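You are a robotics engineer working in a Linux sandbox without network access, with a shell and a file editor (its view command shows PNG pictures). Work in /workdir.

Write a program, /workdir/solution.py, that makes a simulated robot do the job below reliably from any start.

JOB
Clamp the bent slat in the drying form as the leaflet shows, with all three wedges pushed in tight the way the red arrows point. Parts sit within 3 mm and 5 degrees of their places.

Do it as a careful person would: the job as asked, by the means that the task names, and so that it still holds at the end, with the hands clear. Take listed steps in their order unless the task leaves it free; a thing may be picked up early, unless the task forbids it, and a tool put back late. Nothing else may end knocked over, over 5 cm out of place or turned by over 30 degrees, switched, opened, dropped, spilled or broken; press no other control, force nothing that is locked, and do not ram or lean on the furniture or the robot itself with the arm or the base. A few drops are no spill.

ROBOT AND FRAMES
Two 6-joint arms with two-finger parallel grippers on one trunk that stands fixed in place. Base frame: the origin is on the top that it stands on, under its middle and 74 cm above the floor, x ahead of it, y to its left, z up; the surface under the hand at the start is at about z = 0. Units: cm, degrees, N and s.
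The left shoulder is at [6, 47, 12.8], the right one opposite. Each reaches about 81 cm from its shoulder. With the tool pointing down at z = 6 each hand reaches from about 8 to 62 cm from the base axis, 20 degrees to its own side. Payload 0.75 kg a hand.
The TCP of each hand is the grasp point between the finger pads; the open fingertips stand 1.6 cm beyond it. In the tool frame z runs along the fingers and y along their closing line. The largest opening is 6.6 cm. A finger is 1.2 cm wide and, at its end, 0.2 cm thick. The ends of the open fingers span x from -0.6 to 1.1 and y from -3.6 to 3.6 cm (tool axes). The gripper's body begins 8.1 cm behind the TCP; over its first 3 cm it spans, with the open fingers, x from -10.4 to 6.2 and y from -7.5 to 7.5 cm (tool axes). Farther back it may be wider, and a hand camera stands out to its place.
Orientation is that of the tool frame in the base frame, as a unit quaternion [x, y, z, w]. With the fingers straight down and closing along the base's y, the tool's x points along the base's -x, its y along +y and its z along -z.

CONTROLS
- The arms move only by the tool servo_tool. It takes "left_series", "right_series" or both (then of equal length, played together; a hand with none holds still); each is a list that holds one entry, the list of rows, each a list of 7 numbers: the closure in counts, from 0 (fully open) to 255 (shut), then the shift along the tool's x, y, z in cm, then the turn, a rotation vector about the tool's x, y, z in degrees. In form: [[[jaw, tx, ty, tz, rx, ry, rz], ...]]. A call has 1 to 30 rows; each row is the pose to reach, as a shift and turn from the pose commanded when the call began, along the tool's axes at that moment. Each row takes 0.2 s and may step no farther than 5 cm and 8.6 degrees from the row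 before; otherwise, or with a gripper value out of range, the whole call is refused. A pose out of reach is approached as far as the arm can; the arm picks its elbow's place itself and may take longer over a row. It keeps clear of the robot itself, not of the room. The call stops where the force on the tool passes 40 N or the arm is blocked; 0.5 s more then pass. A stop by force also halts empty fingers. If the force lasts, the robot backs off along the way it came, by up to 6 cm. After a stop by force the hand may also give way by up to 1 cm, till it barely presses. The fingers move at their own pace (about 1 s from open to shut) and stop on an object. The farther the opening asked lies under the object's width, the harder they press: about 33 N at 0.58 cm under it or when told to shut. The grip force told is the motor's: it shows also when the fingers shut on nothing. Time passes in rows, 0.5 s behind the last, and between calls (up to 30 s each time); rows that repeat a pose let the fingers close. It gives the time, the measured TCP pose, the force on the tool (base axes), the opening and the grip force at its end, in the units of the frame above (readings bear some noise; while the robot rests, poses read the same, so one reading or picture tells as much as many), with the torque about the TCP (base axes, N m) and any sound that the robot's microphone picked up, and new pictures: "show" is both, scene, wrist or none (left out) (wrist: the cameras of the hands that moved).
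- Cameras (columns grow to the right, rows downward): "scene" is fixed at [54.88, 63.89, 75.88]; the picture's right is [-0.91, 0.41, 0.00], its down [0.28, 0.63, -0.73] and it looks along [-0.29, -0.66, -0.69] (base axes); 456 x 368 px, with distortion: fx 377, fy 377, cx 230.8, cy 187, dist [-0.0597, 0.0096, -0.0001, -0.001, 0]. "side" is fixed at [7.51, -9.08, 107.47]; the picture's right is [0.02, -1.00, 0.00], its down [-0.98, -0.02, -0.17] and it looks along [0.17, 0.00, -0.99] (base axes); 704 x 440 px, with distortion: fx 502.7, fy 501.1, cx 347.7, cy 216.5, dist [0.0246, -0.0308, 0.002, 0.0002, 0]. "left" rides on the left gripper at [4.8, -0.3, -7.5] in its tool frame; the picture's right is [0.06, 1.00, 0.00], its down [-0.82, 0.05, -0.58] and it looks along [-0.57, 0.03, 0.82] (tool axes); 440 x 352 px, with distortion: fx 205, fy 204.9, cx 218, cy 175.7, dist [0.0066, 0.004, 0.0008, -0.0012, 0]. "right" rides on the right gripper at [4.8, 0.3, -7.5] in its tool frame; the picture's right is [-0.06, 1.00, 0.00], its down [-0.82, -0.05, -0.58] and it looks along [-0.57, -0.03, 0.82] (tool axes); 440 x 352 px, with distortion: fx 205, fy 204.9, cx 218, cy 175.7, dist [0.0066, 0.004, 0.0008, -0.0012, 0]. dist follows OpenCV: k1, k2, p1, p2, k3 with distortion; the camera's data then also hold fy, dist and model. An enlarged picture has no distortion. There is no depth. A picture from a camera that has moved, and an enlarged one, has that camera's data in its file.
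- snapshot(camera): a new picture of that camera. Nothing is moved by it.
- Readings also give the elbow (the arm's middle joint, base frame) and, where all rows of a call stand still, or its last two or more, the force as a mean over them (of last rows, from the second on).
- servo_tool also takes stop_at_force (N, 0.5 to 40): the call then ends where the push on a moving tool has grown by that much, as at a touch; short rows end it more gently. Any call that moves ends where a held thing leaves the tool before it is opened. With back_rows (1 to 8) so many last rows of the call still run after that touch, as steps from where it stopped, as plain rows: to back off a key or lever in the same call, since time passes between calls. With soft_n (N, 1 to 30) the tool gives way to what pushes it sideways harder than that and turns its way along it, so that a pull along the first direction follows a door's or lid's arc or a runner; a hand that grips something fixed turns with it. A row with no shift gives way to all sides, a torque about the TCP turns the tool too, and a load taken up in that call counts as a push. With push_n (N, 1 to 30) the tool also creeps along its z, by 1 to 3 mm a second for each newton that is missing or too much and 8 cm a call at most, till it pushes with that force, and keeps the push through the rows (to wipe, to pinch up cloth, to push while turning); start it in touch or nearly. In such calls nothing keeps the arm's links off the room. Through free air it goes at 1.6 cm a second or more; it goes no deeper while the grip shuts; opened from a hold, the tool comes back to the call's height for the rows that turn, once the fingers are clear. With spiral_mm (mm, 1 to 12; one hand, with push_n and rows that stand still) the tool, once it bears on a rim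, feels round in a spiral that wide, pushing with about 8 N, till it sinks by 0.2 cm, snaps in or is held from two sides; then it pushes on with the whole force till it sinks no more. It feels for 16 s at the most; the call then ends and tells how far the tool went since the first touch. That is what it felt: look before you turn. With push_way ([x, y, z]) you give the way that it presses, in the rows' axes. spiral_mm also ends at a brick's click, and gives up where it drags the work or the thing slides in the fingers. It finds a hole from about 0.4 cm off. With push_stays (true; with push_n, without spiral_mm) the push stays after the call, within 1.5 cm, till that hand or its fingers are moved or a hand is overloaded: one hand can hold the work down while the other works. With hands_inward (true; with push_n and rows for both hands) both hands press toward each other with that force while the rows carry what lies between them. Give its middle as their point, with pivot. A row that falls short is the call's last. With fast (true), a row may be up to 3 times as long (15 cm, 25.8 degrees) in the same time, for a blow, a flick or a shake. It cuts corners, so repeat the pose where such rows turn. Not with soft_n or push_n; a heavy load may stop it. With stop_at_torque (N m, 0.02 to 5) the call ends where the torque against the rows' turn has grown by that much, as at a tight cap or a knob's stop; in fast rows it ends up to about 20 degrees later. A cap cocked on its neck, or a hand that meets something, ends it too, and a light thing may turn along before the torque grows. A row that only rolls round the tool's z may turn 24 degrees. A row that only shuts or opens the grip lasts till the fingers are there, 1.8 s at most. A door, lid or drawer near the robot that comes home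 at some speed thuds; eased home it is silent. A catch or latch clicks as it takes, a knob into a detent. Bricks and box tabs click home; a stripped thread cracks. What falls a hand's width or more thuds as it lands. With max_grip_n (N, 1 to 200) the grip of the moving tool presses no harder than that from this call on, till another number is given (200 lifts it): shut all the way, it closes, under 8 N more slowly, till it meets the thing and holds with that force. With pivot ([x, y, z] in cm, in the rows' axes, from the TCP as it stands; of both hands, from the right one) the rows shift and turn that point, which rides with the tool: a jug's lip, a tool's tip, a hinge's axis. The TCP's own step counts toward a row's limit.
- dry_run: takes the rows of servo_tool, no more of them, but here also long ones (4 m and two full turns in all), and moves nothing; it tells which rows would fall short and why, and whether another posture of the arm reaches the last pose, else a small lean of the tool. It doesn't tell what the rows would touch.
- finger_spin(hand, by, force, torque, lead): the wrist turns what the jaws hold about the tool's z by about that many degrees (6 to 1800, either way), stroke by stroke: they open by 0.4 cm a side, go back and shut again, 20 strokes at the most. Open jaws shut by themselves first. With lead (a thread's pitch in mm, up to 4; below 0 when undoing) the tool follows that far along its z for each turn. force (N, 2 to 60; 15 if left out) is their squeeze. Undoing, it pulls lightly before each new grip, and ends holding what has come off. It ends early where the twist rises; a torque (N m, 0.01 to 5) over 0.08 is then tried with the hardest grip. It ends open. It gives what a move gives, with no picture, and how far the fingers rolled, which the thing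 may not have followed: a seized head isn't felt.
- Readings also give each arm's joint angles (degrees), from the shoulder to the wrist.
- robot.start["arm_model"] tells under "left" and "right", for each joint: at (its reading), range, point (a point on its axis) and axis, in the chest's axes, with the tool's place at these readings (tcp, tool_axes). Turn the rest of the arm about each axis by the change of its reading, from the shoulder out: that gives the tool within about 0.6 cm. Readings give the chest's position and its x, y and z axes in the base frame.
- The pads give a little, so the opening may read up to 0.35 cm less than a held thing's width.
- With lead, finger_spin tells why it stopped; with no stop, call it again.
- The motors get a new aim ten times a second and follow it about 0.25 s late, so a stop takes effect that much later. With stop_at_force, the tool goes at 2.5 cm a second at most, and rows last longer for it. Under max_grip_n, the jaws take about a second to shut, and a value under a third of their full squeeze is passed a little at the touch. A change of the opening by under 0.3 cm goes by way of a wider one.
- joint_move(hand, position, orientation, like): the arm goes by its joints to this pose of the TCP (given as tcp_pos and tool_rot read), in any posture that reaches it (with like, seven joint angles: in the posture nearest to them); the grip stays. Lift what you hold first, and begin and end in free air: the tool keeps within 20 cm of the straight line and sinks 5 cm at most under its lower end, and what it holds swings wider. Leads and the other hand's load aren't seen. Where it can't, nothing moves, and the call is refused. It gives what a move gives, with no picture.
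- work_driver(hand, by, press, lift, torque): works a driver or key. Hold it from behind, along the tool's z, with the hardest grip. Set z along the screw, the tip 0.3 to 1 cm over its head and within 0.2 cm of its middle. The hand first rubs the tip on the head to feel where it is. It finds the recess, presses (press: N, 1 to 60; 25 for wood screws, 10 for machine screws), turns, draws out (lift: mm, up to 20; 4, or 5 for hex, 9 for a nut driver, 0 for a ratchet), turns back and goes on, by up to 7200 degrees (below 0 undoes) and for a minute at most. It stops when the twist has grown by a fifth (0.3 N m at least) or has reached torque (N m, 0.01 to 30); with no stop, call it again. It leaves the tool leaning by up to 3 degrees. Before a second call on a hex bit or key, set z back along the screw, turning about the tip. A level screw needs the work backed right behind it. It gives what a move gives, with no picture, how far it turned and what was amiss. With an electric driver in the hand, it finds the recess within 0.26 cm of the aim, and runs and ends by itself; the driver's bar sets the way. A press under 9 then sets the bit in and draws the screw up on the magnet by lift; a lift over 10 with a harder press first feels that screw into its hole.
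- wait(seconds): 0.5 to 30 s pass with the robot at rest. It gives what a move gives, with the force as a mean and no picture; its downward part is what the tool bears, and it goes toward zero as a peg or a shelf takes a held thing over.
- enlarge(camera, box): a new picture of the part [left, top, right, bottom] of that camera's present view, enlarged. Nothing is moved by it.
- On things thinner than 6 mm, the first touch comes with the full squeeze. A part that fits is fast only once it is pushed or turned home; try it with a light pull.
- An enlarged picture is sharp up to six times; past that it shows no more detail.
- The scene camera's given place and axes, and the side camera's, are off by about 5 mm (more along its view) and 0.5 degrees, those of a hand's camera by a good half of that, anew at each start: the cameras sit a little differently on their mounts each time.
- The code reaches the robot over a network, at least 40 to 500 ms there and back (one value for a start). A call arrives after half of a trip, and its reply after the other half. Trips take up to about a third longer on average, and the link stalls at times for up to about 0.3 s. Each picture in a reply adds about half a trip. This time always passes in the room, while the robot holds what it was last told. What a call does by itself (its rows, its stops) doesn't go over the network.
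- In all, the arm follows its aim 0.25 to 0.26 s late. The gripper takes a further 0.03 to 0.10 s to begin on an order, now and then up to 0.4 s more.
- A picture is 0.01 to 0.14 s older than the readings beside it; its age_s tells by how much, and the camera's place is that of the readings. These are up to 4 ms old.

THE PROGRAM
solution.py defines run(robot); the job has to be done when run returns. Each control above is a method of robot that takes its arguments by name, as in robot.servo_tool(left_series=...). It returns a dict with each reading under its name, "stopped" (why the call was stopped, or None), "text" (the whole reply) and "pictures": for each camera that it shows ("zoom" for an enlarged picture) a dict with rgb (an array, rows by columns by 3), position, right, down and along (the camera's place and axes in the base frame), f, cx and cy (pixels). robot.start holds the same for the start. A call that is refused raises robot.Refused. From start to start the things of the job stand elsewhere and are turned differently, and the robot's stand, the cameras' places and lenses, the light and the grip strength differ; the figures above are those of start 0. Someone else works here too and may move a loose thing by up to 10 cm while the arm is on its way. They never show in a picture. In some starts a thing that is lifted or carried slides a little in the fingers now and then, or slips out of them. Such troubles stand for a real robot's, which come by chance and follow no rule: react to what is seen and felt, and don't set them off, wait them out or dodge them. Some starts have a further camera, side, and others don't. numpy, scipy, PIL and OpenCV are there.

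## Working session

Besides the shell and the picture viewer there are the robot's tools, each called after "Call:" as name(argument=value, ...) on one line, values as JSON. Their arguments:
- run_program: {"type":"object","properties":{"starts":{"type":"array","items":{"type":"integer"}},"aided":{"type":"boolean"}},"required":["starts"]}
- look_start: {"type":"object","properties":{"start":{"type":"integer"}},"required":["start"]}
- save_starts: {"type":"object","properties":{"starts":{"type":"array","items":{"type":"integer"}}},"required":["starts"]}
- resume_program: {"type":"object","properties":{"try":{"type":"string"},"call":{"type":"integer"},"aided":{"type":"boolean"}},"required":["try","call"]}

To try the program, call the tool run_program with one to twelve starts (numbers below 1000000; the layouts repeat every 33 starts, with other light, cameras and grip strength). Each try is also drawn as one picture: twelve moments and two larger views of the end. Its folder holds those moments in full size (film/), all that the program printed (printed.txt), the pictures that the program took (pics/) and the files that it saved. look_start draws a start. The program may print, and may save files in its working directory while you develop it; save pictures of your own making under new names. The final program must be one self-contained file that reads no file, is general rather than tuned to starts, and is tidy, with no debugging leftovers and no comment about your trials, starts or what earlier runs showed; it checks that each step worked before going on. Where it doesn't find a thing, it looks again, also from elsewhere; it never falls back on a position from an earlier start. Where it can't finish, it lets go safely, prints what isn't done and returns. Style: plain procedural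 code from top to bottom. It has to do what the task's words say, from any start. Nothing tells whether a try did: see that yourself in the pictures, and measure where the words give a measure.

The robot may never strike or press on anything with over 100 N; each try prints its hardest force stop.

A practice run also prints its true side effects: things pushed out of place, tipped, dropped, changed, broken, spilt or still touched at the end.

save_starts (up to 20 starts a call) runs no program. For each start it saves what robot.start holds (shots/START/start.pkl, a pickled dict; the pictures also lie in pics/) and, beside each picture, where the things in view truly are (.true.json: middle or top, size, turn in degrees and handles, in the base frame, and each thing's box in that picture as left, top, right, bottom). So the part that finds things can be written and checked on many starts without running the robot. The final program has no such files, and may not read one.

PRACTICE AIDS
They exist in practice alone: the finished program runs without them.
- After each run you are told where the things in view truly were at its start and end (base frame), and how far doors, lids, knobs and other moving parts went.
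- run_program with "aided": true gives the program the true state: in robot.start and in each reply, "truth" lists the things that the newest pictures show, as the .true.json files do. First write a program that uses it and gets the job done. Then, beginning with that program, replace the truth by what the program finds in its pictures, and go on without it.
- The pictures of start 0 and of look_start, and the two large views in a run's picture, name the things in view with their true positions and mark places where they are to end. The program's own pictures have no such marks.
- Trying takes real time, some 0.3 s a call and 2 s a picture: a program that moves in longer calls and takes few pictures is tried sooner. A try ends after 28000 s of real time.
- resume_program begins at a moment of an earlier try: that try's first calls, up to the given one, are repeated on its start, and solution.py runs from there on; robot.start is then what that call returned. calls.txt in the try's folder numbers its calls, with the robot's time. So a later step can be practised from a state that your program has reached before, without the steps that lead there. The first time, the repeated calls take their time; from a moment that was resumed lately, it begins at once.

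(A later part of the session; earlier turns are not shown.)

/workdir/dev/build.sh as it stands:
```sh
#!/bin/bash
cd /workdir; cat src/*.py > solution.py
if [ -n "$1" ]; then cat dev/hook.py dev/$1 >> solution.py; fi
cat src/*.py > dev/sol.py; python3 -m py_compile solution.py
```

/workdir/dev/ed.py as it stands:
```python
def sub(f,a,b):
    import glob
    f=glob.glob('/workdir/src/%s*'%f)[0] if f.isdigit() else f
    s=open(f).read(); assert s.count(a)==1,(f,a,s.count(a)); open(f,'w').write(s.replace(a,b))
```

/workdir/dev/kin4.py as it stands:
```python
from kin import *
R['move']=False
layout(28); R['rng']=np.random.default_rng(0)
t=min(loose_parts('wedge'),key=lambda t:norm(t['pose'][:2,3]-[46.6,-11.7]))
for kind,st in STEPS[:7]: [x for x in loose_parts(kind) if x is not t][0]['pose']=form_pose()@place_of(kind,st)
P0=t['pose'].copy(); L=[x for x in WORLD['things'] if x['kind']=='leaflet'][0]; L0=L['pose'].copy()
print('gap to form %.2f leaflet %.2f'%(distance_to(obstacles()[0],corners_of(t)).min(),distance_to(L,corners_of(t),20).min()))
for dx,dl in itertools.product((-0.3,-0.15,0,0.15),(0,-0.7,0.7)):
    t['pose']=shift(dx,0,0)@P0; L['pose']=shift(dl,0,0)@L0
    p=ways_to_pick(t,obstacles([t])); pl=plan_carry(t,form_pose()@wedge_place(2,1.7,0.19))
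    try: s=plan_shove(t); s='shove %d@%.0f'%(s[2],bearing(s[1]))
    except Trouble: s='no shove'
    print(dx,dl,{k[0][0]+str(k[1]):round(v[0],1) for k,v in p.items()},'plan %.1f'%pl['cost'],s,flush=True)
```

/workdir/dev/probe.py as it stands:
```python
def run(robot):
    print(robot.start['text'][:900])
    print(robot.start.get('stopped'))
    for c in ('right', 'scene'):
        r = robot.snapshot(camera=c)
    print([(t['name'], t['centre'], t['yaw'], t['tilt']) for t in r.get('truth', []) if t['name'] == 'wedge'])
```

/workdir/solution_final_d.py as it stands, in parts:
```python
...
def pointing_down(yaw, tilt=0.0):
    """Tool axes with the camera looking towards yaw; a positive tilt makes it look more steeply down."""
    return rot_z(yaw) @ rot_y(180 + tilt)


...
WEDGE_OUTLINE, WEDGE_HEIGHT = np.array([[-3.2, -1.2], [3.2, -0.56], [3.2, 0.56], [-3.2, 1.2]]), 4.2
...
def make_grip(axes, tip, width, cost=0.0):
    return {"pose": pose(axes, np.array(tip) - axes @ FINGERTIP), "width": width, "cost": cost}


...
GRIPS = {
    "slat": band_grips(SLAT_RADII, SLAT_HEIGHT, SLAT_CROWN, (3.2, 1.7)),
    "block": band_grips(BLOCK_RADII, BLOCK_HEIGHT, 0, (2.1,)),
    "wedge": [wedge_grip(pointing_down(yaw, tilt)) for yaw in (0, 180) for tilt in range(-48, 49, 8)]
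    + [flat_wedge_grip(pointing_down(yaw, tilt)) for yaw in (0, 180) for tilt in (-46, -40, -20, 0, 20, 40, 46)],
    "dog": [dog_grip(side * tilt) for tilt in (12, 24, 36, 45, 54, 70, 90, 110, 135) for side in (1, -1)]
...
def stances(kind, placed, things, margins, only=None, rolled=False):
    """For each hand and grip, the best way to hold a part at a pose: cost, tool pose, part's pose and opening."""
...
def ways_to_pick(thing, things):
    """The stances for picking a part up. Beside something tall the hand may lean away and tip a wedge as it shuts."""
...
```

```bash
cd /workdir && cat src/20_arm.py
```

```text
# ---------------------------------------------------------------- the arms and their calibration
# Joints: heading, shoulder, elbow, forearm roll, wrist pitch, tool spin.
# The calibration holds the form's x, y, z and yaw, then for each arm six joint offsets and its camera's mount error.

SHOULDER = {"left": np.array([6, 47, 12.8]), "right": np.array([6, -47, 12.8])}
UPPER_ARM, FOREARM, HAND_LENGTH, ELBOW_BEND = 30.6, 30.0, 20.0, 11.25
JOINT_LOW, JOINT_HIGH = np.array([-150, -98, 31, -110, 18, -166]), np.array([150, 67, 168, 110, 121, 166])
OFFSETS = {"left": slice(4, 10), "right": slice(16, 22)}
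MOUNT = {"left": slice(10, 16), "right": slice(22, 28)}
CALIBRATION_SPREAD = np.array([20, 20, 0.15, 30] + 2 * [1.0, 0.5, 0.5, 2.5, 2.5, 2.5, 0.2, 0.2, 0.4, 0.25, 0.25, 0.25])
OTHER = {"left": "right", "right": "left"}
FULL_OPENING = 6.6
FINGERTIP = np.array([0.37, 0, 1.53])
CAMERA = np.array([4.8, 0, -7.5])

WORLD = {}


def elbow_of(hand, joints):
    return SHOULDER[hand] + rot_z(joints[0]) @ rot_y(joints[1] + ELBOW_BEND)[:, 2] * UPPER_ARM


def forward(hand, joints):
    forearm = rot_z(joints[0]) @ rot_y(joints[1] + joints[2])
    axes = forearm @ rot_z(joints[3]) @ rot_y(joints[4]) @ rot_z(joints[5])
    return pose(axes, elbow_of(hand, joints) + forearm[:, 2] * FOREARM + axes[:, 2] * HAND_LENGTH)


def inverse(hand, tool):
    """Joint angles for a tool pose; out of reach, the elbow comes out straight."""
    wrist = tool[:3, 3] - HAND_LENGTH * tool[:3, 2] - SHOULDER[hand]
    out, far = np.hypot(*wrist[:2]), norm(wrist)
    cosine = (UPPER_ARM ** 2 + far ** 2 - FOREARM ** 2) / (2 * UPPER_ARM * far)
    upper = np.arctan2(out, wrist[2]) - np.arccos(min(1, cosine))
    fore = np.degrees(np.arctan2(out - UPPER_ARM * np.sin(upper), wrist[2] - UPPER_ARM * np.cos(upper)))
    upper, heading = np.degrees(upper) - ELBOW_BEND, bearing(wrist)
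    rest = (rot_z(heading) @ rot_y(fore)).T @ tool[:3, :3]
    pitch = np.degrees(np.arccos(np.clip(rest[2, 2], -1, 1)))
    return np.array([heading, upper, fore - upper, bearing(rest[:, 2]), pitch, bearing([-rest[2, 0], rest[2, 1]])])


def joint_margin(hand, tool):
    """Degrees left to the nearest joint limit; below zero where the pose is out of reach."""
    joints = inverse(hand, tool) - WORLD["calibration"][OFFSETS[hand]]
    return min((joints - JOINT_LOW).min(), (JOINT_HIGH - joints).min())


def correction(hand, joints, calibration):
    """Turns a pose as read at these joint angles into the true one."""
    return forward(hand, joints + calibration[OFFSETS[hand]]) @ inv(forward(hand, joints))


def read_pose(hand, reply):
    return pose(Rotation.from_quat(reply[hand + "_tool_rot"]).as_matrix(), reply[hand + "_tcp_pos"])


def tool_pose(hand):
    read = read_pose(hand, WORLD["reply"])
    return correction(hand, inverse(hand, read), WORLD["calibration"]) @ read


def opening(hand):
    return WORLD["reply"][hand + "_grip_width"]


def form_pose(calibration=None):
    calibration = WORLD["calibration"] if calibration is None else calibration
    return pose(rot_z(calibration[3]), calibration[:3])


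def obstacles(skip=()):
    """The form and all things known, but for those held or named."""
    skip = [*skip, *WORLD["held"].values()]
    things = [{"kind": "form", "pose": form_pose()}] if WORLD["form_found"] else []
    return things + [thing for thing in WORLD["things"] if not any(thing is other for other in skip)]


# ---------------------------------------------------------------- clearance

def finger_section(z, width):
    """Least and greatest x, then inner and outer y, of a finger at a height z of the tool frame."""
    back = min(FINGERTIP[2] - z, 5.0)
    return -0.12 - 0.5 * back, 0.86 + 0.3 * back, width / 2 + 0.07 * back, width / 2 + 0.15 + 0.47 * back


def finger_points(width):
    points = []
    for z in (FINGERTIP[2], 1.0, 0.4, -0.3, -1.2, -2.3, -3.5, -5.2):
        x0, x1, inner, outer = finger_section(z, width)
        points += [[x, side * y, z] for x in np.linspace(x0, x1, 3 if z > 0 else 4)
                   for y in (inner, outer) for side in (1, -1)]
    return np.array(points)


BODY_BALLS = np.array(
    [[x, y, z, 1.2] for x in (-2.4, -0.5, 1.4) for y in np.linspace(-6.5, 6.5, 8) for z in (-8.3, -10.3)]
    + [[x, y, z, 1.3] for x, z in ((-9.3, -9.3), (-7, -10.5), (-7.5, -12.5), (-5, -11.5)) for y in (-1.3, 1.3)]
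    + [[5, 0, -8.3, 1.4], [3.5, 0, -8.6, 1.0]] + [[0, 0, z, 4.0] for z in (-14, -17, -20)])
HAND_CORE = np.array([[-0.5, 0, -1], [0.3, 4, -5.6], [0.3, -4, -5.6], [-2.2, 0, -9.7], [-5.7, 0, -13]])


def arm_balls(hand, tool, width):
    """The fingers, hand and forearm as rows of centre and radius."""
    elbow, wrist = elbow_of(hand, inverse(hand, tool)), apply(tool, [0, 0, -HAND_LENGTH])
    fingers = apply(tool, finger_points(width))
    return np.r_[np.c_[fingers, np.zeros(len(fingers))], np.c_[apply(tool, BODY_BALLS[:, :3]), BODY_BALLS[:, 3]],
                 np.c_[np.linspace(elbow, wrist, 6)[:-1], np.full(5, 4.0)]]


def room_distance(points):
    """Distance from the table, the wall behind the leaflet, the arms' feet and the trunk, which leans back."""
    gaps = [points[:, 2] - WORLD["calibration"][2], WORLD["wall"] - points[:, 0]]
    posts = [(0, 0, 5.8, 9.0), (2 - 0.31 * points[:, 2], 0, 3.3, 80.0)]
    posts += [(6, y, radius, top) for y in (47, -47) for radius, top in ((10.3, 2.0), (6.8, 16.0))]
    for x, y, radius, top in posts:
        gaps.append(np.maximum(np.hypot(points[:, 0] - x, points[:, 1] - y) - radius, points[:, 2] - top))
    return np.min(gaps, axis=0)


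def balls_clearance(balls, things):
    gaps = np.min([room_distance(balls[:, :3])] + [distance_to(thing, balls[:, :3]) for thing in things], axis=0)
    return (gaps - balls[:, 3]).min()


def arms_apart(hand, tool, other_tool):
    """Gap between the two arms, with each hand taken as a few large balls."""
    spots = np.array([[0, 0, -2, 4.0], [0, 4, -7, 4.5], [0, -4, -7, 4.5],
                      [-7, 0, -11, 4.5], [2, 0, -9, 4.5], [0, 0, -15, 4.5]])
    both = []
    for side, placed in ((hand, tool), (OTHER[hand], other_tool)):
        forearm = np.linspace(elbow_of(side, inverse(side, placed)), apply(placed, [0, 0, -HAND_LENGTH]), 6)
        both.append(np.r_[np.c_[apply(placed, spots[:, :3]), spots[:, 3]], np.c_[forearm, np.full(6, 4.5)]])
    return (norm(both[0][:, None, :3] - both[1][:, :3], axis=2) - both[0][:, 3:] - both[1][:, 3]).min()


def clearance(hand, tool, width):
    """Least gap around the arm, and what it holds, at a pose on its way."""
    balls = arm_balls(hand, tool, width)
    held = WORLD["held"].get(hand)
    if held:
        points = apply(tool @ held["in_hand"], SHAPES[held["kind"]]["edges"][::3, :3])
        balls = np.r_[balls, np.c_[points, np.zeros(len(points))]]
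    return min(balls_clearance(balls, obstacles()), arms_apart(hand, tool, tool_pose(OTHER[hand])))


# ---------------------------------------------------------------- motion

def sag_and_play(hand, joints):
    """How far each joint's command must lead it to bear the arm's weight, and how much more to overcome friction."""
    upper, fore = np.sin(np.radians([joints[1] + ELBOW_BEND, joints[1] + joints[2]]))
    load = 0.008 * (3 * UPPER_ARM * upper + 2 * FOREARM * fore)
    sag = np.array([0, -1.21 * load, -0.5, 0, 0, 0]) + WORLD["arms"][hand]["bias"]
    return sag, np.array([0.12, 0.14 + 0.68 * abs(load), 0.35, 0.1, 0.16, 0.15])


def resting_command(hand):
    """The command that would hold the arm where it is read to be."""
    joints = inverse(hand, read_pose(hand, WORLD["reply"]))
    return forward(hand, joints + sag_and_play(hand, joints)[0])


def limited_rows(start, goals):
    """Goals with poses put in between wherever one row would step too far."""
    rows = []
    for goal in goals:
        step = untwist(inv(start) @ goal)
        count = int(max(norm(step[:3]) / 4.8, norm(step[3:]) / 8.2)) + 1
        rows += [start @ twist(step * (k + 1) / count) for k in range(count)]
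        start = goal
    return rows


def send(hand, goals):
    """Plays commanded poses and keeps track of where the command stands afterwards."""
    arm = WORLD["arms"][hand]
    goals, jaw = limited_rows(arm["command"], goals), int(round(255 * (1 - arm["jaw"] / FULL_OPENING)))
    while goals:
        rows = [untwist(inv(arm["command"]) @ goal) for goal in goals[:30]]
        count = next((k for k, row in enumerate(rows) if norm(row[3:]) > 160), len(rows))
        series = [[[jaw, *map(float, row)] for row in rows[:count]]]
        reply = WORLD["reply"] = WORLD["robot"].servo_tool(**{hand + "_series": series})
        read, played, goals = read_pose(hand, reply), [arm["command"]] + goals[:count], goals[count:]
        arm["command"] = played[-1].copy()
        if reply["stopped"]:
            line = [a @ twist(untwist(inv(a) @ b) * share) for a, b in zip(played, played[1:])
                    for share in np.linspace(0, 1, 5)]
            arm["command"] = min(line, key=lambda goal: norm(untwist(inv(goal) @ read) * [1, 1, 1, 0.3, 0.3, 0.3]))
            arm["in_step"], goals = False, []
        miss = untwist(inv(arm["command"]) @ read)
        if "out of reach" in reply["text"] or norm(miss[:3]) > 4 or norm(miss[3:]) > 6:
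            arm["command"], arm["in_step"], goals = resting_command(hand), False, []
    return reply


def get_in_step(hand):
    """In free air, makes the command known again: rows count from it, and a stop leaves it uncertain."""
    arm = WORLD["arms"][hand]
    if not arm["in_step"]:
        arm["bias"] = np.zeros(6)
        command = resting_command(hand)
        try:
            WORLD["reply"] = WORLD["robot"].joint_move(
                hand=hand, position=command[:3, 3].tolist(), like=list(WORLD["reply"][hand + "_joint angles"]),
                orientation=Rotation.from_matrix(command[:3, :3]).as_quat().tolist())
            arm["command"], arm["in_step"] = command, True
        except WORLD["robot"].Refused as refusal:
            print("the command stays as estimated:", refusal)


def drive(hand, path, free=True):
    """Moves through true poses, leading each joint by its sag and play; in free air it learns what is left over."""
    arm = WORLD["arms"][hand]
    start = joints = inverse(hand, read_pose(hand, WORLD["reply"]))
    sag, play = sag_and_play(hand, joints)
    lead = np.clip((inverse(hand, arm["command"]) - joints - sag) / play, -1, 1)
    goals = []
    for tool in path:
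        wanted = inverse(hand, tool) - WORLD["calibration"][OFFSETS[hand]]
        lead, joints = np.clip(lead + (wanted - joints) / 0.12, -1, 1), wanted
        sag, play = sag_and_play(hand, joints)
        goals.append(forward(hand, joints + sag + lead * play))
    reply = send(hand, goals)
    if free and arm["in_step"]:
        reached = inverse(hand, read_pose(hand, reply))
        lag = inverse(hand, arm["command"]) - reached - sag
        moved = (abs(lead) == 1) & (abs(reached - start) > 0.15) & (abs(joints - start) < 12)
        change = np.where(moved, 0.7 * (lag - lead * play), np.clip(0, lag - play, lag + play))
        arm["bias"] = np.clip(arm["bias"] + change, -2, 2)
    return reply


def eased(length):
    """Shares of a way for each row, slow at both ends; length is the number of rows at full speed."""
    count = int(1.4 * length) + 2
    t = np.arange(1, count + 1) / count
    return t * t * (3 - 2 * t)


def straight(start, goal, step):
    way = untwist(inv(start) @ goal)
    return [start @ twist(way * share) for share in eased(max(norm(way[:3]) / step, norm(way[3:]) / 6))]


def move(hand, goal, step=2.0, free=True):
    return drive(hand, straight(tool_pose(hand), goal, step), free)


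def feel_down(hand, goal, beyond, step=0.35, up=np.array([0, 0, 1.0])):
    """Sinks to a pose and beyond it, but no farther than the tool follows; gives how far above the pose it stays."""
    def left():
        return (tool_pose(hand) - goal)[:3, 3] @ up

    for height in np.arange(-beyond, left() - 0.1, step)[::-1]:
        reply = drive(hand, [shift(height * up) @ goal] * 2, False)
        if reply["stopped"] or left() - height > (0.5 if reply[hand + "_contact_force"][2] > 4.5 else 1.1):
            break
    return left()


def settle(hand, goal, tolerance=0.1, point=FINGERTIP, tries=6):
    """Corrects in free air till a point of the tool is within tolerance sideways; gives the miss that is left."""
    for attempt in range(tries + 1):
        miss = apply(goal, point) - apply(tool_pose(hand), point)
        size = norm(miss * [1, 1, 0.5])
        if size < tolerance or attempt == tries:
            return size
        drive(hand, [goal])


def set_jaw(hand, width):
    arm = WORLD["arms"][hand]
    arm["jaw"] = float(np.clip(width, 0, FULL_OPENING))
    return send(hand, [arm["command"]] * 3)


def way_state(hand, tool):
    """Wrist centre, yaw (unwound as the tool's spin joint has it) and tilt: the terms in which ways are laid."""
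    level = tool[:3, :3] @ pointing_down(0).T
    yaw = bearing([level[0, 0] + level[1, 1], level[1, 0] - level[0, 1]])
    joints = inverse(hand, tool)
    yaw = joints[0] - joints[5] + wrap(yaw - joints[0] + joints[5])
    tilt = Rotation.from_matrix(pointing_down(yaw).T @ tool[:3, :3]).as_rotvec(degrees=True)
    return np.r_[apply(tool, [0, 0, -HAND_LENGTH]), yaw, tilt[:2]]


def way_pose(state):
    axes = pointing_down(state[3]) @ rot_vec([*state[4:], 0])
    return pose(axes, state[:3] + HAND_LENGTH * axes[:, 2])


def raised(hand, state, height):
    """The state with its wrist at least that high, drawn in towards the shoulder where the reach asks for it."""
    wrist = np.r_[state[:2], max(state[2], height)] - SHOULDER[hand]
    wrist[:2] *= min(1, np.sqrt(max(59.0 ** 2 - wrist[2] ** 2, 1)) / norm(wrist[:2]))
    return np.r_[wrist + SHOULDER[hand], state[3:]]


def way_through(states):
    states = np.array(states)
    steps = np.diff(states, axis=0)
    lengths = np.maximum((norm(steps[:, :3], axis=1) + 0.35 * norm(steps[:, 4:], axis=1)) / 4.2,
                         norm(steps[:, 3:], axis=1) / 7.5)
    marks = np.r_[0, np.cumsum(lengths + 1e-6)]
    return [way_pose(np.array([np.interp(share * marks[-1], marks, column) for column in states.T]))
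            for share in eased(marks[-1])]


def simple_ways(hand, first, last):
    """Ways of growing height that turn the tool all along or halfway, then such as turn it over either end."""
    for at_ends, height in itertools.product((False, True), (0, 31, 34, 37, 41, 46, 52)):
        rise, fall = raised(hand, first, height), raised(hand, last, height)
        middle = (rise + fall)[:3] / 2
        middle[:2] = SHOULDER[hand][:2] + 36 * unit(middle[:2] - SHOULDER[hand][:2])
        for spot in (fall[:3], rise[:3]) if at_ends else (None, middle):
            turn = [] if spot is None else [np.r_[spot, first[3:]], np.r_[spot, last[3:]]]
            yield way_through([first, rise, *turn, fall, last])


def ways_round_trunk(hand, first, last):
    """Ways that at either end step away from the trunk and then draw in towards the arm's own shoulder."""
    for height, aside, radius in itertools.product((29, 34, 41), (0, 5, 10), (30, 23)):
        legs = []
        for end in (first, last):
            up = raised(hand, end, height)
            off = raised(hand, up + np.r_[aside * (norm(up[:2]) < 24) * unit(up[:2]), np.zeros(4)], height)
            near = SHOULDER[hand][:2] + radius * unit(off[:2] - SHOULDER[hand][:2])
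            legs.append([end, up, off, np.r_[near, off[2:]]])
        yield way_through(legs[0] + legs[1][::-1])


def would_follow(hand, way):
    """Asks the robot whether it would follow a way without falling short."""
    start, offsets = inv(WORLD["arms"][hand]["command"]), WORLD["calibration"][OFFSETS[hand]]
    rows = [[0, *map(float, untwist(start @ forward(hand, inverse(hand, tool) - offsets)))]
            for tool in way[::len(way) // 30 + 1]]
    return "fall short" not in WORLD["robot"].dry_run(**{hand + "_series": [rows]})["text"]


def plan_way(hand, goal, ask):
    """The first simple way to the goal that keeps clear of everything, or else the clearest."""
    start = tool_pose(hand)
    width = max(opening(hand), WORLD["arms"][hand]["jaw"])
    wanted = min(2.0, clearance(hand, start, width) - 0.2, clearance(hand, goal, width) - 0.2)
    slack = min(0, joint_margin(hand, start), joint_margin(hand, goal)) - 2
    best, ends = (-np.inf, None), (way_state(hand, start), way_state(hand, goal))
    for way in itertools.chain(simple_ways(hand, *ends), ways_round_trunk(hand, *ends)):
        gap = np.inf
        for tool in way:
            near_end = min(norm(tool[:3, 3] - end[:3, 3]) for end in (start, goal))
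            gap = min(gap, clearance(hand, tool, width) - min(2.0, wanted + 0.15 * near_end),
                      (joint_margin(hand, tool) - slack) / 3)
            if gap < best[0]:
                break
        if ask and gap > max(best[0], -2.0) and not would_follow(hand, way):
            gap = min(gap, 0) - 1.9
        if gap >= 0:
            return way
        best = max(best, (gap, way), key=lambda entry: entry[0])
    if best[0] < -2.0:
        raise Trouble(f"the {hand} arm finds no clear way")
    return best[1]


def travel(hand, goal):
    """Goes to a pose in free air; after falling short, by a way that the robot says it can follow."""
    for attempt in range(3):
        get_in_step(hand)
        stopped = drive(hand, plan_way(hand, goal, attempt > 0))["stopped"]
        if stopped:
            raise Trouble(f"the {hand} arm was stopped on its way: {stopped}")
        get_in_step(hand)
        miss = untwist(inv(goal) @ tool_pose(hand))
        if norm(miss[:3]) < 1.8 and norm(miss[3:]) < 4:
            return
    WORLD["shunned"].append((hand, goal))
    raise Trouble(f"the {hand} arm doesn't get to where it was sent")


def parking_pose(hand):
    side = np.sign(SHOULDER[hand][1])
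    return pose(pointing_down(-20 * side), (30, 42 * side, 28))


def park(hand):
    if norm(tool_pose(hand)[:3, 3] - parking_pose(hand)[:3, 3]) > 3:
        travel(hand, parking_pose(hand))
```

```bash
cd /workdir && python3 - <<'E'
import sys; sys.path.insert(0,'dev')
from ed import sub
sub('50','''def flat_wedge_grip(axes):''','''def spare_wedge_grip(axes, along):
    """Nearer the thin end, for a wedge whose thick end is hemmed in; it would be in the dog's way at the goal."""
    grip = make_grip(axes, (along, 0, WEDGE_HEIGHT / 2 - 0.95), 1.78 - 0.2 * along, 2 + 1.5 * along)
    return {**grip, "spare": True}


def flat_wedge_grip(axes):''')
sub('50','''for yaw in (0, 180) for tilt in (-46, -40, -20, 0, 20, 40, 46)],
''','''for yaw in (0, 180) for tilt in (-46, -40, -20, 0, 20, 40, 46)]
    + [spare_wedge_grip(pointing_down(yaw, tilt), along)
       for yaw in (0, 180) for tilt in range(-32, 33, 16) for along in (0, 1.4)],
''')
sub('50','''    picks, puts = ways_to_pick(thing, things), stances(kind, goal, things, (0.7,))
''','''    picks, puts = ways_to_pick(thing, things), stances(kind, goal, things, (0.7,))
    puts = {key: put for key, put in puts.items() if "spare" not in GRIPS[kind][key[1]]}
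''')
E
dev/build.sh; cp dev/probe.py solution.py; cd dev; timeout 560 python3 kin4.py
```

```text
gap to form 0.10 leaflet 3.00
-0.3 0 {'r43': np.float64(4.6), 'r44': np.float64(6.7), 'r45': np.float64(5.1), 'r55': np.float64(6.7), 'r57': np.float64(5.6), 'r41': np.float64(8.3), 'r42': np.float64(7.5), 'r56': np.float64(7.6), 'r59': np.float64(9.2), 'r40': np.float64(10.9)} plan 14.7 no shove
-0.3 -0.7 {'r43': np.float64(4.6), 'r44': np.float64(6.7), 'r45': np.float64(5.4), 'r55': np.float64(6.7), 'r57': np.float64(5.6), 'r41': np.float64(9.0), 'r56': np.float64(8.3), 'r59': np.float64(10.0)} plan 14.7 no shove
-0.3 0.7 {'r43': np.float64(4.6), 'r44': np.float64(6.7), 'r45': np.float64(5.1), 'r55': np.float64(6.7), 'r57': np.float64(5.6), 'r41': np.float64(7.5), 'r42': np.float64(6.8), 'r56': np.float64(6.8), 'r59': np.float64(8.8), 'r40': np.float64(10.2)} plan 14.7 no shove
-0.15 0 {'r43': np.float64(4.1), 'r44': np.float64(6.0), 'r45': np.float64(4.5), 'r55': np.float64(6.4), 'r57': np.float64(5.2), 'r41': np.float64(7.7), 'r42': np.float64(7.3), 'r56': np.float64(7.4), 'r59': np.float64(8.6)} plan 14.2 no shove
-0.15 -0.7 {'r43': np.float64(4.1), 'r44': np.float64(6.0), 'r45': np.float64(4.9), 'r55': np.float64(6.4), 'r57': np.float64(5.2), 'r41': np.float64(8.4), 'r56': np.float64(8.1), 'r59': np.float64(9.4)} plan 14.2 no shove
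-0.15 0.7 {'r43': np.float64(4.1), 'r44': np.float64(6.0), 'r45': np.float64(4.5), 'r55': np.float64(6.4), 'r57': np.float64(5.2), 'r41': np.float64(6.9), 'r42': np.float64(6.5), 'r56': np.float64(6.6), 'r59': np.float64(8.0), 'r20': np.float64(11.1), 'r40': np.float64(10.1)} plan 13.3 no shove
0 0 {'r7': np.float64(6.8), 'r42': np.float64(5.4), 'r43': np.float64(3.4), 'r44': np.float64(5.3), 'r45': np.float64(4.6), 'r54': np.float64(7.3), 'r55': np.float64(5.7), 'r57': np.float64(4.5), 'r41': np.float64(7.6), 'r56': np.float64(7.5), 'r59': np.float64(8.4)} plan 9.0 shove 2@63
0 -0.7 {'r7': np.float64(6.8), 'r42': np.float64(5.4), 'r43': np.float64(3.4), 'r44': np.float64(5.3), 'r45': np.float64(5.2), 'r54': np.float64(7.3), 'r55': np.float64(5.7), 'r57': np.float64(4.5), 'r41': np.float64(8.4), 'r56': np.float64(8.2), 'r59': np.float64(9.2)} plan 9.0 shove 2@63
0 0.7 {'r7': np.float64(6.8), 'r42': np.float64(5.4), 'r43': np.float64(3.4), 'r44': np.float64(5.3), 'r45': np.float64(4.6), 'r54': np.float64(7.3), 'r55': np.float64(5.7), 'r57': np.float64(4.5), 'r6': np.float64(10.4), 'r41': np.float64(6.9), 'r56': np.float64(6.7), 'r59': np.float64(7.7), 'r20': np.float64(11.0), 'r40': np.float64(9.8)} plan 9.0 shove 2@63
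0.15 0 {'r7': np.float64(6.7), 'r18': np.float64(7.5), 'r42': np.float64(4.7), 'r43': np.float64(3.2), 'r44': np.float64(4.6), 'r45': np.float64(4.7), 'r54': np.float64(6.5), 'r55': np.float64(5.3), 'r57': np.float64(4.1), 'r5': np.float64(8.9), 'r19': np.float64(10.0), 'r40': np.float64(8.5), 'r41': np.float64(7.8), 'r56': np.float64(7.3), 'r59': np.float64(8.6), 'r58': np.float64(10.9)} plan 8.8 shove 2@63
0.15 -0.7 {'r7': np.float64(6.8), 'r18': np.float64(7.5), 'r42': np.float64(4.7), 'r43': np.float64(3.2), 'r44': np.float64(4.6), 'r45': np.float64(5.4), 'r54': np.float64(6.5), 'r55': np.float64(5.3), 'r57': np.float64(4.1), 'r40': np.float64(9.3), 'r56': np.float64(8.0), 'r59': np.float64(9.3), 'r58': np.float64(11.5)} plan 9.0 shove 2@63
0.15 0.7 {'r7': np.float64(6.7), 'r18': np.float64(7.5), 'r42': np.float64(4.7), 'r43': np.float64(3.2), 'r44': np.float64(4.6), 'r45': np.float64(4.7), 'r54': np.float64(6.5), 'r55': np.float64(5.3), 'r57': np.float64(4.1), 'r5': np.float64(8.1), 'r6': np.float64(10.0), 'r19': np.float64(9.3), 'r40': np.float64(7.8), 'r41': np.float64(7.0), 'r56': np.float64(6.6), 'r59': np.float64(7.8), 'r3': np.float64(10.0), 'r21': np.float64(10.1), 'r58': np.float64(10.3)} plan 8.8 shove 2@63
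```

Call:
resume_program(try="059_start126", call=584, aided=true)

```text
start 126: the program ran to its end; ended at 899 s after 2 calls; force stops 0; side effects: df caul is still touched; picture: runs/062_start126/film.png
truly, at the start (base frame, cm): bent slat middle [19.4, 23.4, 2.6], turned 172.0 degrees; curved clamping block middle [34.8, 36.5, 1.5], turned 19.0 degrees; bench dog middle [4.6, -26.4, 1.2], turned -101.0 degrees; wedge middle [51.7, -31.4, 2.1], turned 174.0 degrees; bench dog middle [37.2, -28.3, 3.8], turned 2.0 degrees; wedge middle [-0.9, -30.0, 2.1], turned 35.0 degrees; bench dog middle [34.2, -23.1, 3.8], turned -159.0 degrees; wedge middle [6.8, -17.6, 2.1], turned 82.0 degrees; leaflet middle [50.2, -3.6, 13.3], turned -90.0 degrees; dog stand middle [18.4, -27.7, 1.3], turned -101.0 degrees
truly, at the end (base frame, cm): bent slat middle [26.5, -1.7, 5.4], turned -90.0 degrees; curved clamping block middle [25.0, -1.3, 4.3], turned -90.0 degrees; bench dog middle [21.0, -12.4, 4.6], turned 102.0 degrees; wedge middle [21.4, -1.3, 4.9], turned -96.0 degrees; bench dog middle [21.1, 10.0, 4.6], turned -44.0 degrees; wedge middle [23.1, 9.2, 4.9], turned -114.0 degrees; bench dog middle [19.3, -1.2, 4.6], turned 55.0 degrees; wedge middle [5.9, -17.1, 0.9], turned 93.0 degrees; dog stand middle [18.4, -27.7, 1.3], turned -101.0 degrees; leaflet middle [50.2, -3.6, 13.3], turned -90.0 degrees; round peg middle [37.0, 64.0, 2.3], turned -90.0 degrees; narrow slat middle [29.7, 64.7, 1.0], turned -3.0 degrees; wide splat middle [21.2, 64.7, 1.0], turned -1.0 degrees; peg stand middle [37.0, 66.5, 0.9], turned -90.0 degrees; round peg middle [37.0, 69.0, 2.3], turned -90.0 degrees
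time_s: 898.2
left_tcp_pos: [30.75, 42.06, 28.23]
left_tool_rot: [0.168, 0.986, 0.002, 0.02]
left_contact_force: [-0.2, -0.7, -0.3]
left_mean force: [-0.25, 0.24, -0.11]
left_ft_torque: [0.03, 0.01, -0.01]
left_grip_width: 6.62
left_grasp_force: 0.1
left_joint angles: [11.6, -20.8, 0.0, 100.8, -0.3, 97.8, -7.9]
left_elbow: [1.0, 48.03, 43.32]
right_tcp_pos: [23.39, -15.12, 7.69]
right_tool_rot: [0.667, 0.738, 0.063, -0.079]
right_contact_force: [-1.8, -1.1, 7.3]
right_mean force: [-1.18, -1.75, 4.97]
right_ft_torque: [-0.14, 0.04, -0.01]
right_grip_width: 2.75
right_grasp_force: 0.0
right_joint angles: [57.1, 2.7, 0.0, 117.8, 10.0, 51.2, 135.6]
right_elbow: [10.0, -41.01, 42.39]
right joints allow a turn about the tool's z of: [40.0, -310.0]
chest position: [0.0, -0.01, 12.79]
chest axes: [[1.0, 0.0, 0.0001], [0.0, 1.0, 0.0], [-0.0001, 0.0, 1.0]]
None
[('wedge', [21.4, -1.3, 4.9], -96.0, 0), ('wedge', [23.1, 9.2, 4.9], -114.0, 0), ('wedge', [5.9, -17.1, 0.9], 93.0, 90)]
```

```bash
cd /workdir && cp solution_final_d.py solution.py; ls runs/059_start126 runs/059_start126/film; cat runs/059_start126/printed.txt; sed -n 540,590p runs/059_start126/calls.txt | awk '{printf "%s %s %s | ", $1,$2,$4}'; echo; grep joint_move runs/059_start126/calls.txt; ls runs/059_start126/pics | grep png | tail -40 | tr '\n' ' '; cat dev/pics.py
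```

```text
runs/059_start126:
calls.txt
film
film.png
pics
printed.txt
solution.py

runs/059_start126/film:
00_0s.png
01_36s.png
02_75s.png
03_130s.png
04_185s.png
05_266s.png
06_365s.png
07_504s.png
08_655s.png
09_810s.png
10_947s.png
11_1050s.png
trouble: the wedge isn't in the fingers as it should be
the slat is clamped
540 838.1 servo_tool | 541 838.3 snapshot | 542 838.7 enlarge | 543 840.3 servo_tool | 544 842.4 servo_tool | 545 842.6 snapshot | 546 843.0 enlarge | 547 844.8 servo_tool | 548 846.5 servo_tool | 549 846.7 snapshot | 550 847.0 enlarge | 551 851.9 servo_tool | 552 853.3 servo_tool | 553 857.1 servo_tool | 554 857.3 snapshot | 555 857.6 enlarge | 556 859.5 servo_tool | 557 861.0 servo_tool | 558 861.2 snapshot | 559 861.6 enlarge | 560 862.7 servo_tool | 561 863.8 servo_tool | 562 864.9 servo_tool | 563 866.0 servo_tool | 564 867.8 servo_tool | 565 869.5 servo_tool | 566 876.7 servo_tool | 567 878.2 servo_tool | 568 878.4 snapshot | 569 878.7 enlarge | 570 880.5 servo_tool | 571 881.9 servo_tool | 572 883.0 servo_tool | 573 884.1 servo_tool | 574 885.3 servo_tool | 575 886.4 servo_tool | 576 887.5 servo_tool | 577 888.6 servo_tool | 578 889.7 servo_tool | 579 890.8 servo_tool | 580 892.0 servo_tool | 581 893.1 servo_tool | 582 895.3 servo_tool | 583 896.4 servo_tool | 584 897.4 servo_tool | 585 899.5 servo_tool | 586 901.4 servo_tool | 587 902.4 joint_move | 588 906.9 servo_tool | 589 907.1 snapshot | 590 907.5 enlarge | 
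1 0.9 s joint_move
3 5.5 s joint_move
508 786.7 s joint_move
535 830.0 s joint_move
587 902.4 s joint_move
644 983.3 s joint_move
664 1011.8 s joint_move
602_left.png 603_zoom.png 608_right.png 609_zoom.png 612_right.png 613_zoom.png 622_right.png 623_zoom.png 644_right.png 645_zoom.png 648_right.png 649_zoom.png 669_right.png 670_zoom.png 674_right.png 675_zoom.png 693_right.png 694_zoom.png 697_right.png 698_zoom.png 702_right.png 705_right.png 708_right.png 709_zoom.png 713_right.png 714_zoom.png 717_right.png 718_zoom.png 723_left.png 724_zoom.png 727_left.png 728_zoom.png 731_left.png 732_zoom.png 735_left.png 736_zoom.png 740_right.png 741_zoom.png 744_right.png 745_zoom.png import sys,glob,cv2,numpy as np,os
run,a,b=sys.argv[1],int(sys.argv[2]),int(sys.argv[3]); zoom=len(sys.argv)>4
calls=[l.split() for l in open(f'/workdir/runs/{run}/calls.txt')]
shots=[c for c in calls if c[3] in('snapshot','enlarge')]
fs=sorted([f for f in glob.glob(f'/workdir/runs/{run}/pics/*.png') if not os.path.basename(f).startswith('000')],key=lambda f:int(os.path.basename(f).split('_')[0]))
ims=[]
for c,f in zip(shots,fs):
    if a<=int(c[0])<=b and (zoom or c[3]=='snapshot'):
        im=cv2.resize(cv2.imread(f),(440,352)); cv2.putText(im,f'call {c[0]} {c[1]}s '+os.path.basename(f)[:-4],(3,14),0,0.5,(0,255,255),1); ims.append(im)
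ims=ims[:12]; ims+=[ims[0]*0]*(-len(ims)%3)
cv2.imwrite('/tmp/pics.png',np.vstack([np.hstack(ims[k:k+3]) for k in range(0,len(ims),3)])); print(len(shots),len(fs))
```

```bash
cd /workdir/dev && (nohup python3 kin5.py 0 17 wedge > /tmp/k5a.txt 2>&1 &) ; (nohup python3 kin5.py 17 33 wedge > /tmp/k5b.txt 2>&1 &) ; sleep 1; echo started
```

```text
started
```

```bash
cd /workdir && sleep 420; cat /tmp/k5a.txt /tmp/k5b.txt; pgrep -f kin5 | wc -l; cat dev/t_job.py dev/o.sh; cat dev/hook.py | head -80
```

```text
28 wedge [ 46.6 -11.7   2.1] y63 r7:9 g0.14 | r43:15* g0.18 | r7:9 g0.09 | r7:9 g0.09
0
job = run
def run(robot): guarded(robot, job)
#!/bin/bash
# o.sh run [from-time] : shows a run's log
d=$(ls -d /workdir/runs/$1* | tail -1); awk -v t=${2:-0} -v u=${3:-99999} '$1>=t && $1<=u' $d/out.txt | cut -c1-${W:-200}


# ======== development hooks
import pickle, sys, time, traceback, functools
np.set_printoptions(precision=2, suppress=True, linewidth=200)
OUT = open('out.txt', 'w')
def say(*a): print('%6.1f' % WORLD.get('reply', {}).get('time_s', 0), *a, file=OUT, flush=True)
def print(*a, _p=print, **k):
    if 'file' not in k: say('PRINT', *a)
    e = sys.exc_info()[1]
    if 'file' not in k and e is not None and not isinstance(e, Trouble): say('EXC', repr(e)[:80], [(f.name, f.lineno) for f in traceback.extract_tb(e.__traceback__) if f.name != 'g'][-4:])
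    _p(*a, **k)
def dump(name, **kw):
    W = {k: v for k, v in WORLD.items() if k not in ('robot', 'reply', 'views', 'first_views')}
    W['reply'] = {k: v for k, v in WORLD['reply'].items() if k != 'pictures'}
    pickle.dump(dict(W=W, **kw), open(name + '.pkl', 'wb'))
VIEWS, FITS = [], []
def brief(m): return '%s yaw %.1f tilt %.1f' % (m[:3, 3], bearing(m[:3, 0]), np.degrees(np.arccos(np.clip(abs(m[2, 2]), -1, 1))))
def wrapped(name, after=None, before=None):
    f = globals()[name]
    def g(*a, **k):
        c = before(*a, **k) if before else None
        t = time.process_time(); r = f(*a, **k); WORLD['cpu'] = time.process_time() - t
        if after: after(r, c, *a, **k)
        return r
    globals()[name] = g
def _mv(v, c, hand, picture, reply):
    v['id'] = len(VIEWS); VIEWS.append((hand, picture, {k: x for k, x in reply.items() if k != 'pictures'}))
wrapped('make_view', _mv)
def _fit(r, c, views, kind, edges, place, *a, **k):
    WORLD['fit'] = 'v%s share %.2f n %d' % ([v['id'] for v in views], r[2], r[3])
    if kind and len(views) < 3: FITS.append((kind, [(v['id'], place(r[0], v)) for v in views], r[2], r[3]))
    WORLD.setdefault("best", []).append((r[2] * r[3] ** 0.5, WORLD["fit"])); WORLD["best"] = WORLD["best"][-20:]
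wrapped('fit_edges', _fit)
wrapped('send', lambda r, c, hand, goals, **o: (r['stopped'] or o) and say('    send', hand, {k: v for k, v in o.items() if k != 'push_way'}, 'moved', tool_pose(hand)[:3, 3] - c, 'F', r[hand + '_contact_force'], (r['stopped'] or '')[:160], [l for l in r['text'].split('\n') if 'spiral' in l or 'sound' in l][:2]), lambda hand, *a, **k: tool_pose(hand)[:3, 3])
wrapped('settle', lambda r, c, hand, goal, *a, **k: r > 0.15 and say('    settle', hand, 'left %.2f' % r, tool_pose(hand)[:3, 3] - goal[:3, 3], 'in %.1f s' % (WORLD['reply']['time_s'] - c)), lambda *a, **k: WORLD['reply']['time_s'])
wrapped('search', lambda r, c, views, kind, *a, **k: say('  search', kind, [v['id'] for v in views][:4], ['%s t%.2f' % (brief(t['pose']), t['trust']) for t in r], 'cpu %.1f' % WORLD['cpu']))
wrapped('plan_carry', lambda r, c, thing, *a: say('  plan', thing['kind'], thing['pose'][:3, 3], 'cost %.1f' % r['cost'], r.get('hand'), r.get('grip'), r.get('final'), 'cpu %.1f' % WORLD['cpu']))
wrapped('pick_up', lambda r, c, thing, plan: say(' pick', thing['kind'], r, 'opening', opening(plan['hand'])), lambda thing, plan: say(' PICK', thing['kind'], plan['hand'], brief(plan['from'] @ GRIPS[thing['kind']][plan['grip']]['pose']), '->', brief(plan['to'] @ GRIPS[thing['kind']][plan['grip']]['pose'])))
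wrapped('lies_as_known', lambda r, c, views, thing, *a: say('   lies', thing['kind'], r, WORLD['best'][0][1], [b[1].split()[-3] for b in WORLD['best'][1:]] or '', 'change', untwist(inv(c) @ thing['pose'])), lambda views, thing, *a: (WORLD.update(best=[]), thing['pose'])[1])
wrapped('plan_shove', lambda r, c, thing: say(' SHOVE', thing['kind'], r[1], r[2], 'cpu %.1f' % WORLD['cpu']))
wrapped('measure_in_hand', lambda r, c, hand, *a: say('   in hand', max(WORLD['best'])[1], 'change', untwist(shift(-FINGERTIP) @ WORLD['held'][hand]['in_hand'] @ inv(c) @ shift(FINGERTIP)), 'opening', opening(hand)), lambda hand, *a: WORLD['held'][hand]['in_hand'])
wrapped('align_on_form', lambda r, c, view, *a: say('   form', WORLD['fit'], untwist(inv(form_pose()) @ r @ form_pose())))
wrapped('inspect', lambda r, c, thing, station, *a: say(' ERROR', thing['kind'], station, r))
wrapped('plan_push', lambda r, c, thing, spot, d, length, *a, **k: say(' push', thing['kind'], r[0], brief(r[1]), 'length %.2f' % length))
wrapped('let_go', None, lambda hand, placed: say(' let go', hand, untwist(inv(placed) @ tool_pose(hand) @ WORLD['held'][hand]['in_hand']), 'F', WORLD['reply'][hand + '_contact_force']))
wrapped('feel_down', lambda r, c, hand, goal, beyond, *a: say('    feel', hand, 'beyond', beyond, 'left', (tool_pose(hand) - goal)[:3, 3], 'F', WORLD['reply'][hand + '_contact_force']))
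wrapped('still_there', lambda r, c, *a: say(' still there', r))
def _offs(r, c, things, *a):
    if len(things) == 2:
        st = int(np.argmin([norm(apply(inv(form_pose()), things[1]['pose'][:3, 3])[:2] - h) for h in HOLES]))
        say('  offset', st, '%.3f' % ((things[0]['pose'][:3, 3] - apply(things[1]['pose'], [0, 0, PIN_LENGTH - DOG_LENGTH / 2])) @ arrow_direction(st)), r['hand'], 'w', misplacement(things[0], st), 'd', misplacement(things[1], st)[:5], 'view %.0f' % wrap(bearing(camera_pose(r)[:3, 1]) - bearing(arrow_direction(st))))
wrapped('look_on_form', _offs)
wrapped('wedge_excess', lambda r, c, w, st: say(' EXCESS', st, '%.3f' % r))
wrapped('push', lambda r, c, thing, stance, d, start, end: say(' PUSHED', thing['kind'], 'from %.2f to %.2f went %.3f' % (start, end, r)))
wrapped('see_to', None, lambda *a: say('STEP', *a))
LOG = []
wrapped('send', lambda r, c, hand, goals, **o: LOG.append(dict(hand=hand, cmd=inverse(hand, WORLD['arms'][hand]['command']), read=inverse(hand, read_pose(hand, r)), before=c, t=r['time_s'], ok=WORLD['arms'][hand]['in_step'] and not o, held=hand in WORLD['held'], path=np.array([inverse(hand, g) for g in goals]))), lambda hand, *a, **k: (inverse(hand, WORLD['arms'][hand]['command']), inverse(hand, read_pose(hand, WORLD['reply']))))
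CREEP = []
wrapped('send', lambda r, c, hand, goals, **o: len(goals) == 2 and goals[0] is goals[1] and CREEP.append('%.2f>%.2f' % (norm(goals[0][:3, 3] - c[0]), (apply(tool_pose(hand), FINGERTIP) - c[1]) @ unit(goals[0][:3, 3] - c[0]))), lambda hand, *a, **k: (WORLD['arms'][hand]['command'][:3, 3].copy(), apply(tool_pose(hand), FINGERTIP)))
wrapped('push', lambda *a: (say('  creep', *CREEP), CREEP.clear()))
def guarded(robot, fn):
    try: fn(robot)
    except Exception as e: say('EXC', [(f.name, f.lineno) for f in traceback.extract_tb(e.__traceback__) if f.name != 'g'][2:]); print(repr(e)[:200])
    finally:
        say('form', WORLD['calibration'][:4], 'cpu %.0f' % time.process_time()); dump('end', views=VIEWS, fits=FITS, log=LOG, truth=robot.start.get('truth')); OUT.flush()
```

```bash
cd /workdir && dev/build.sh t_job.py
```

```text
(no output)
```

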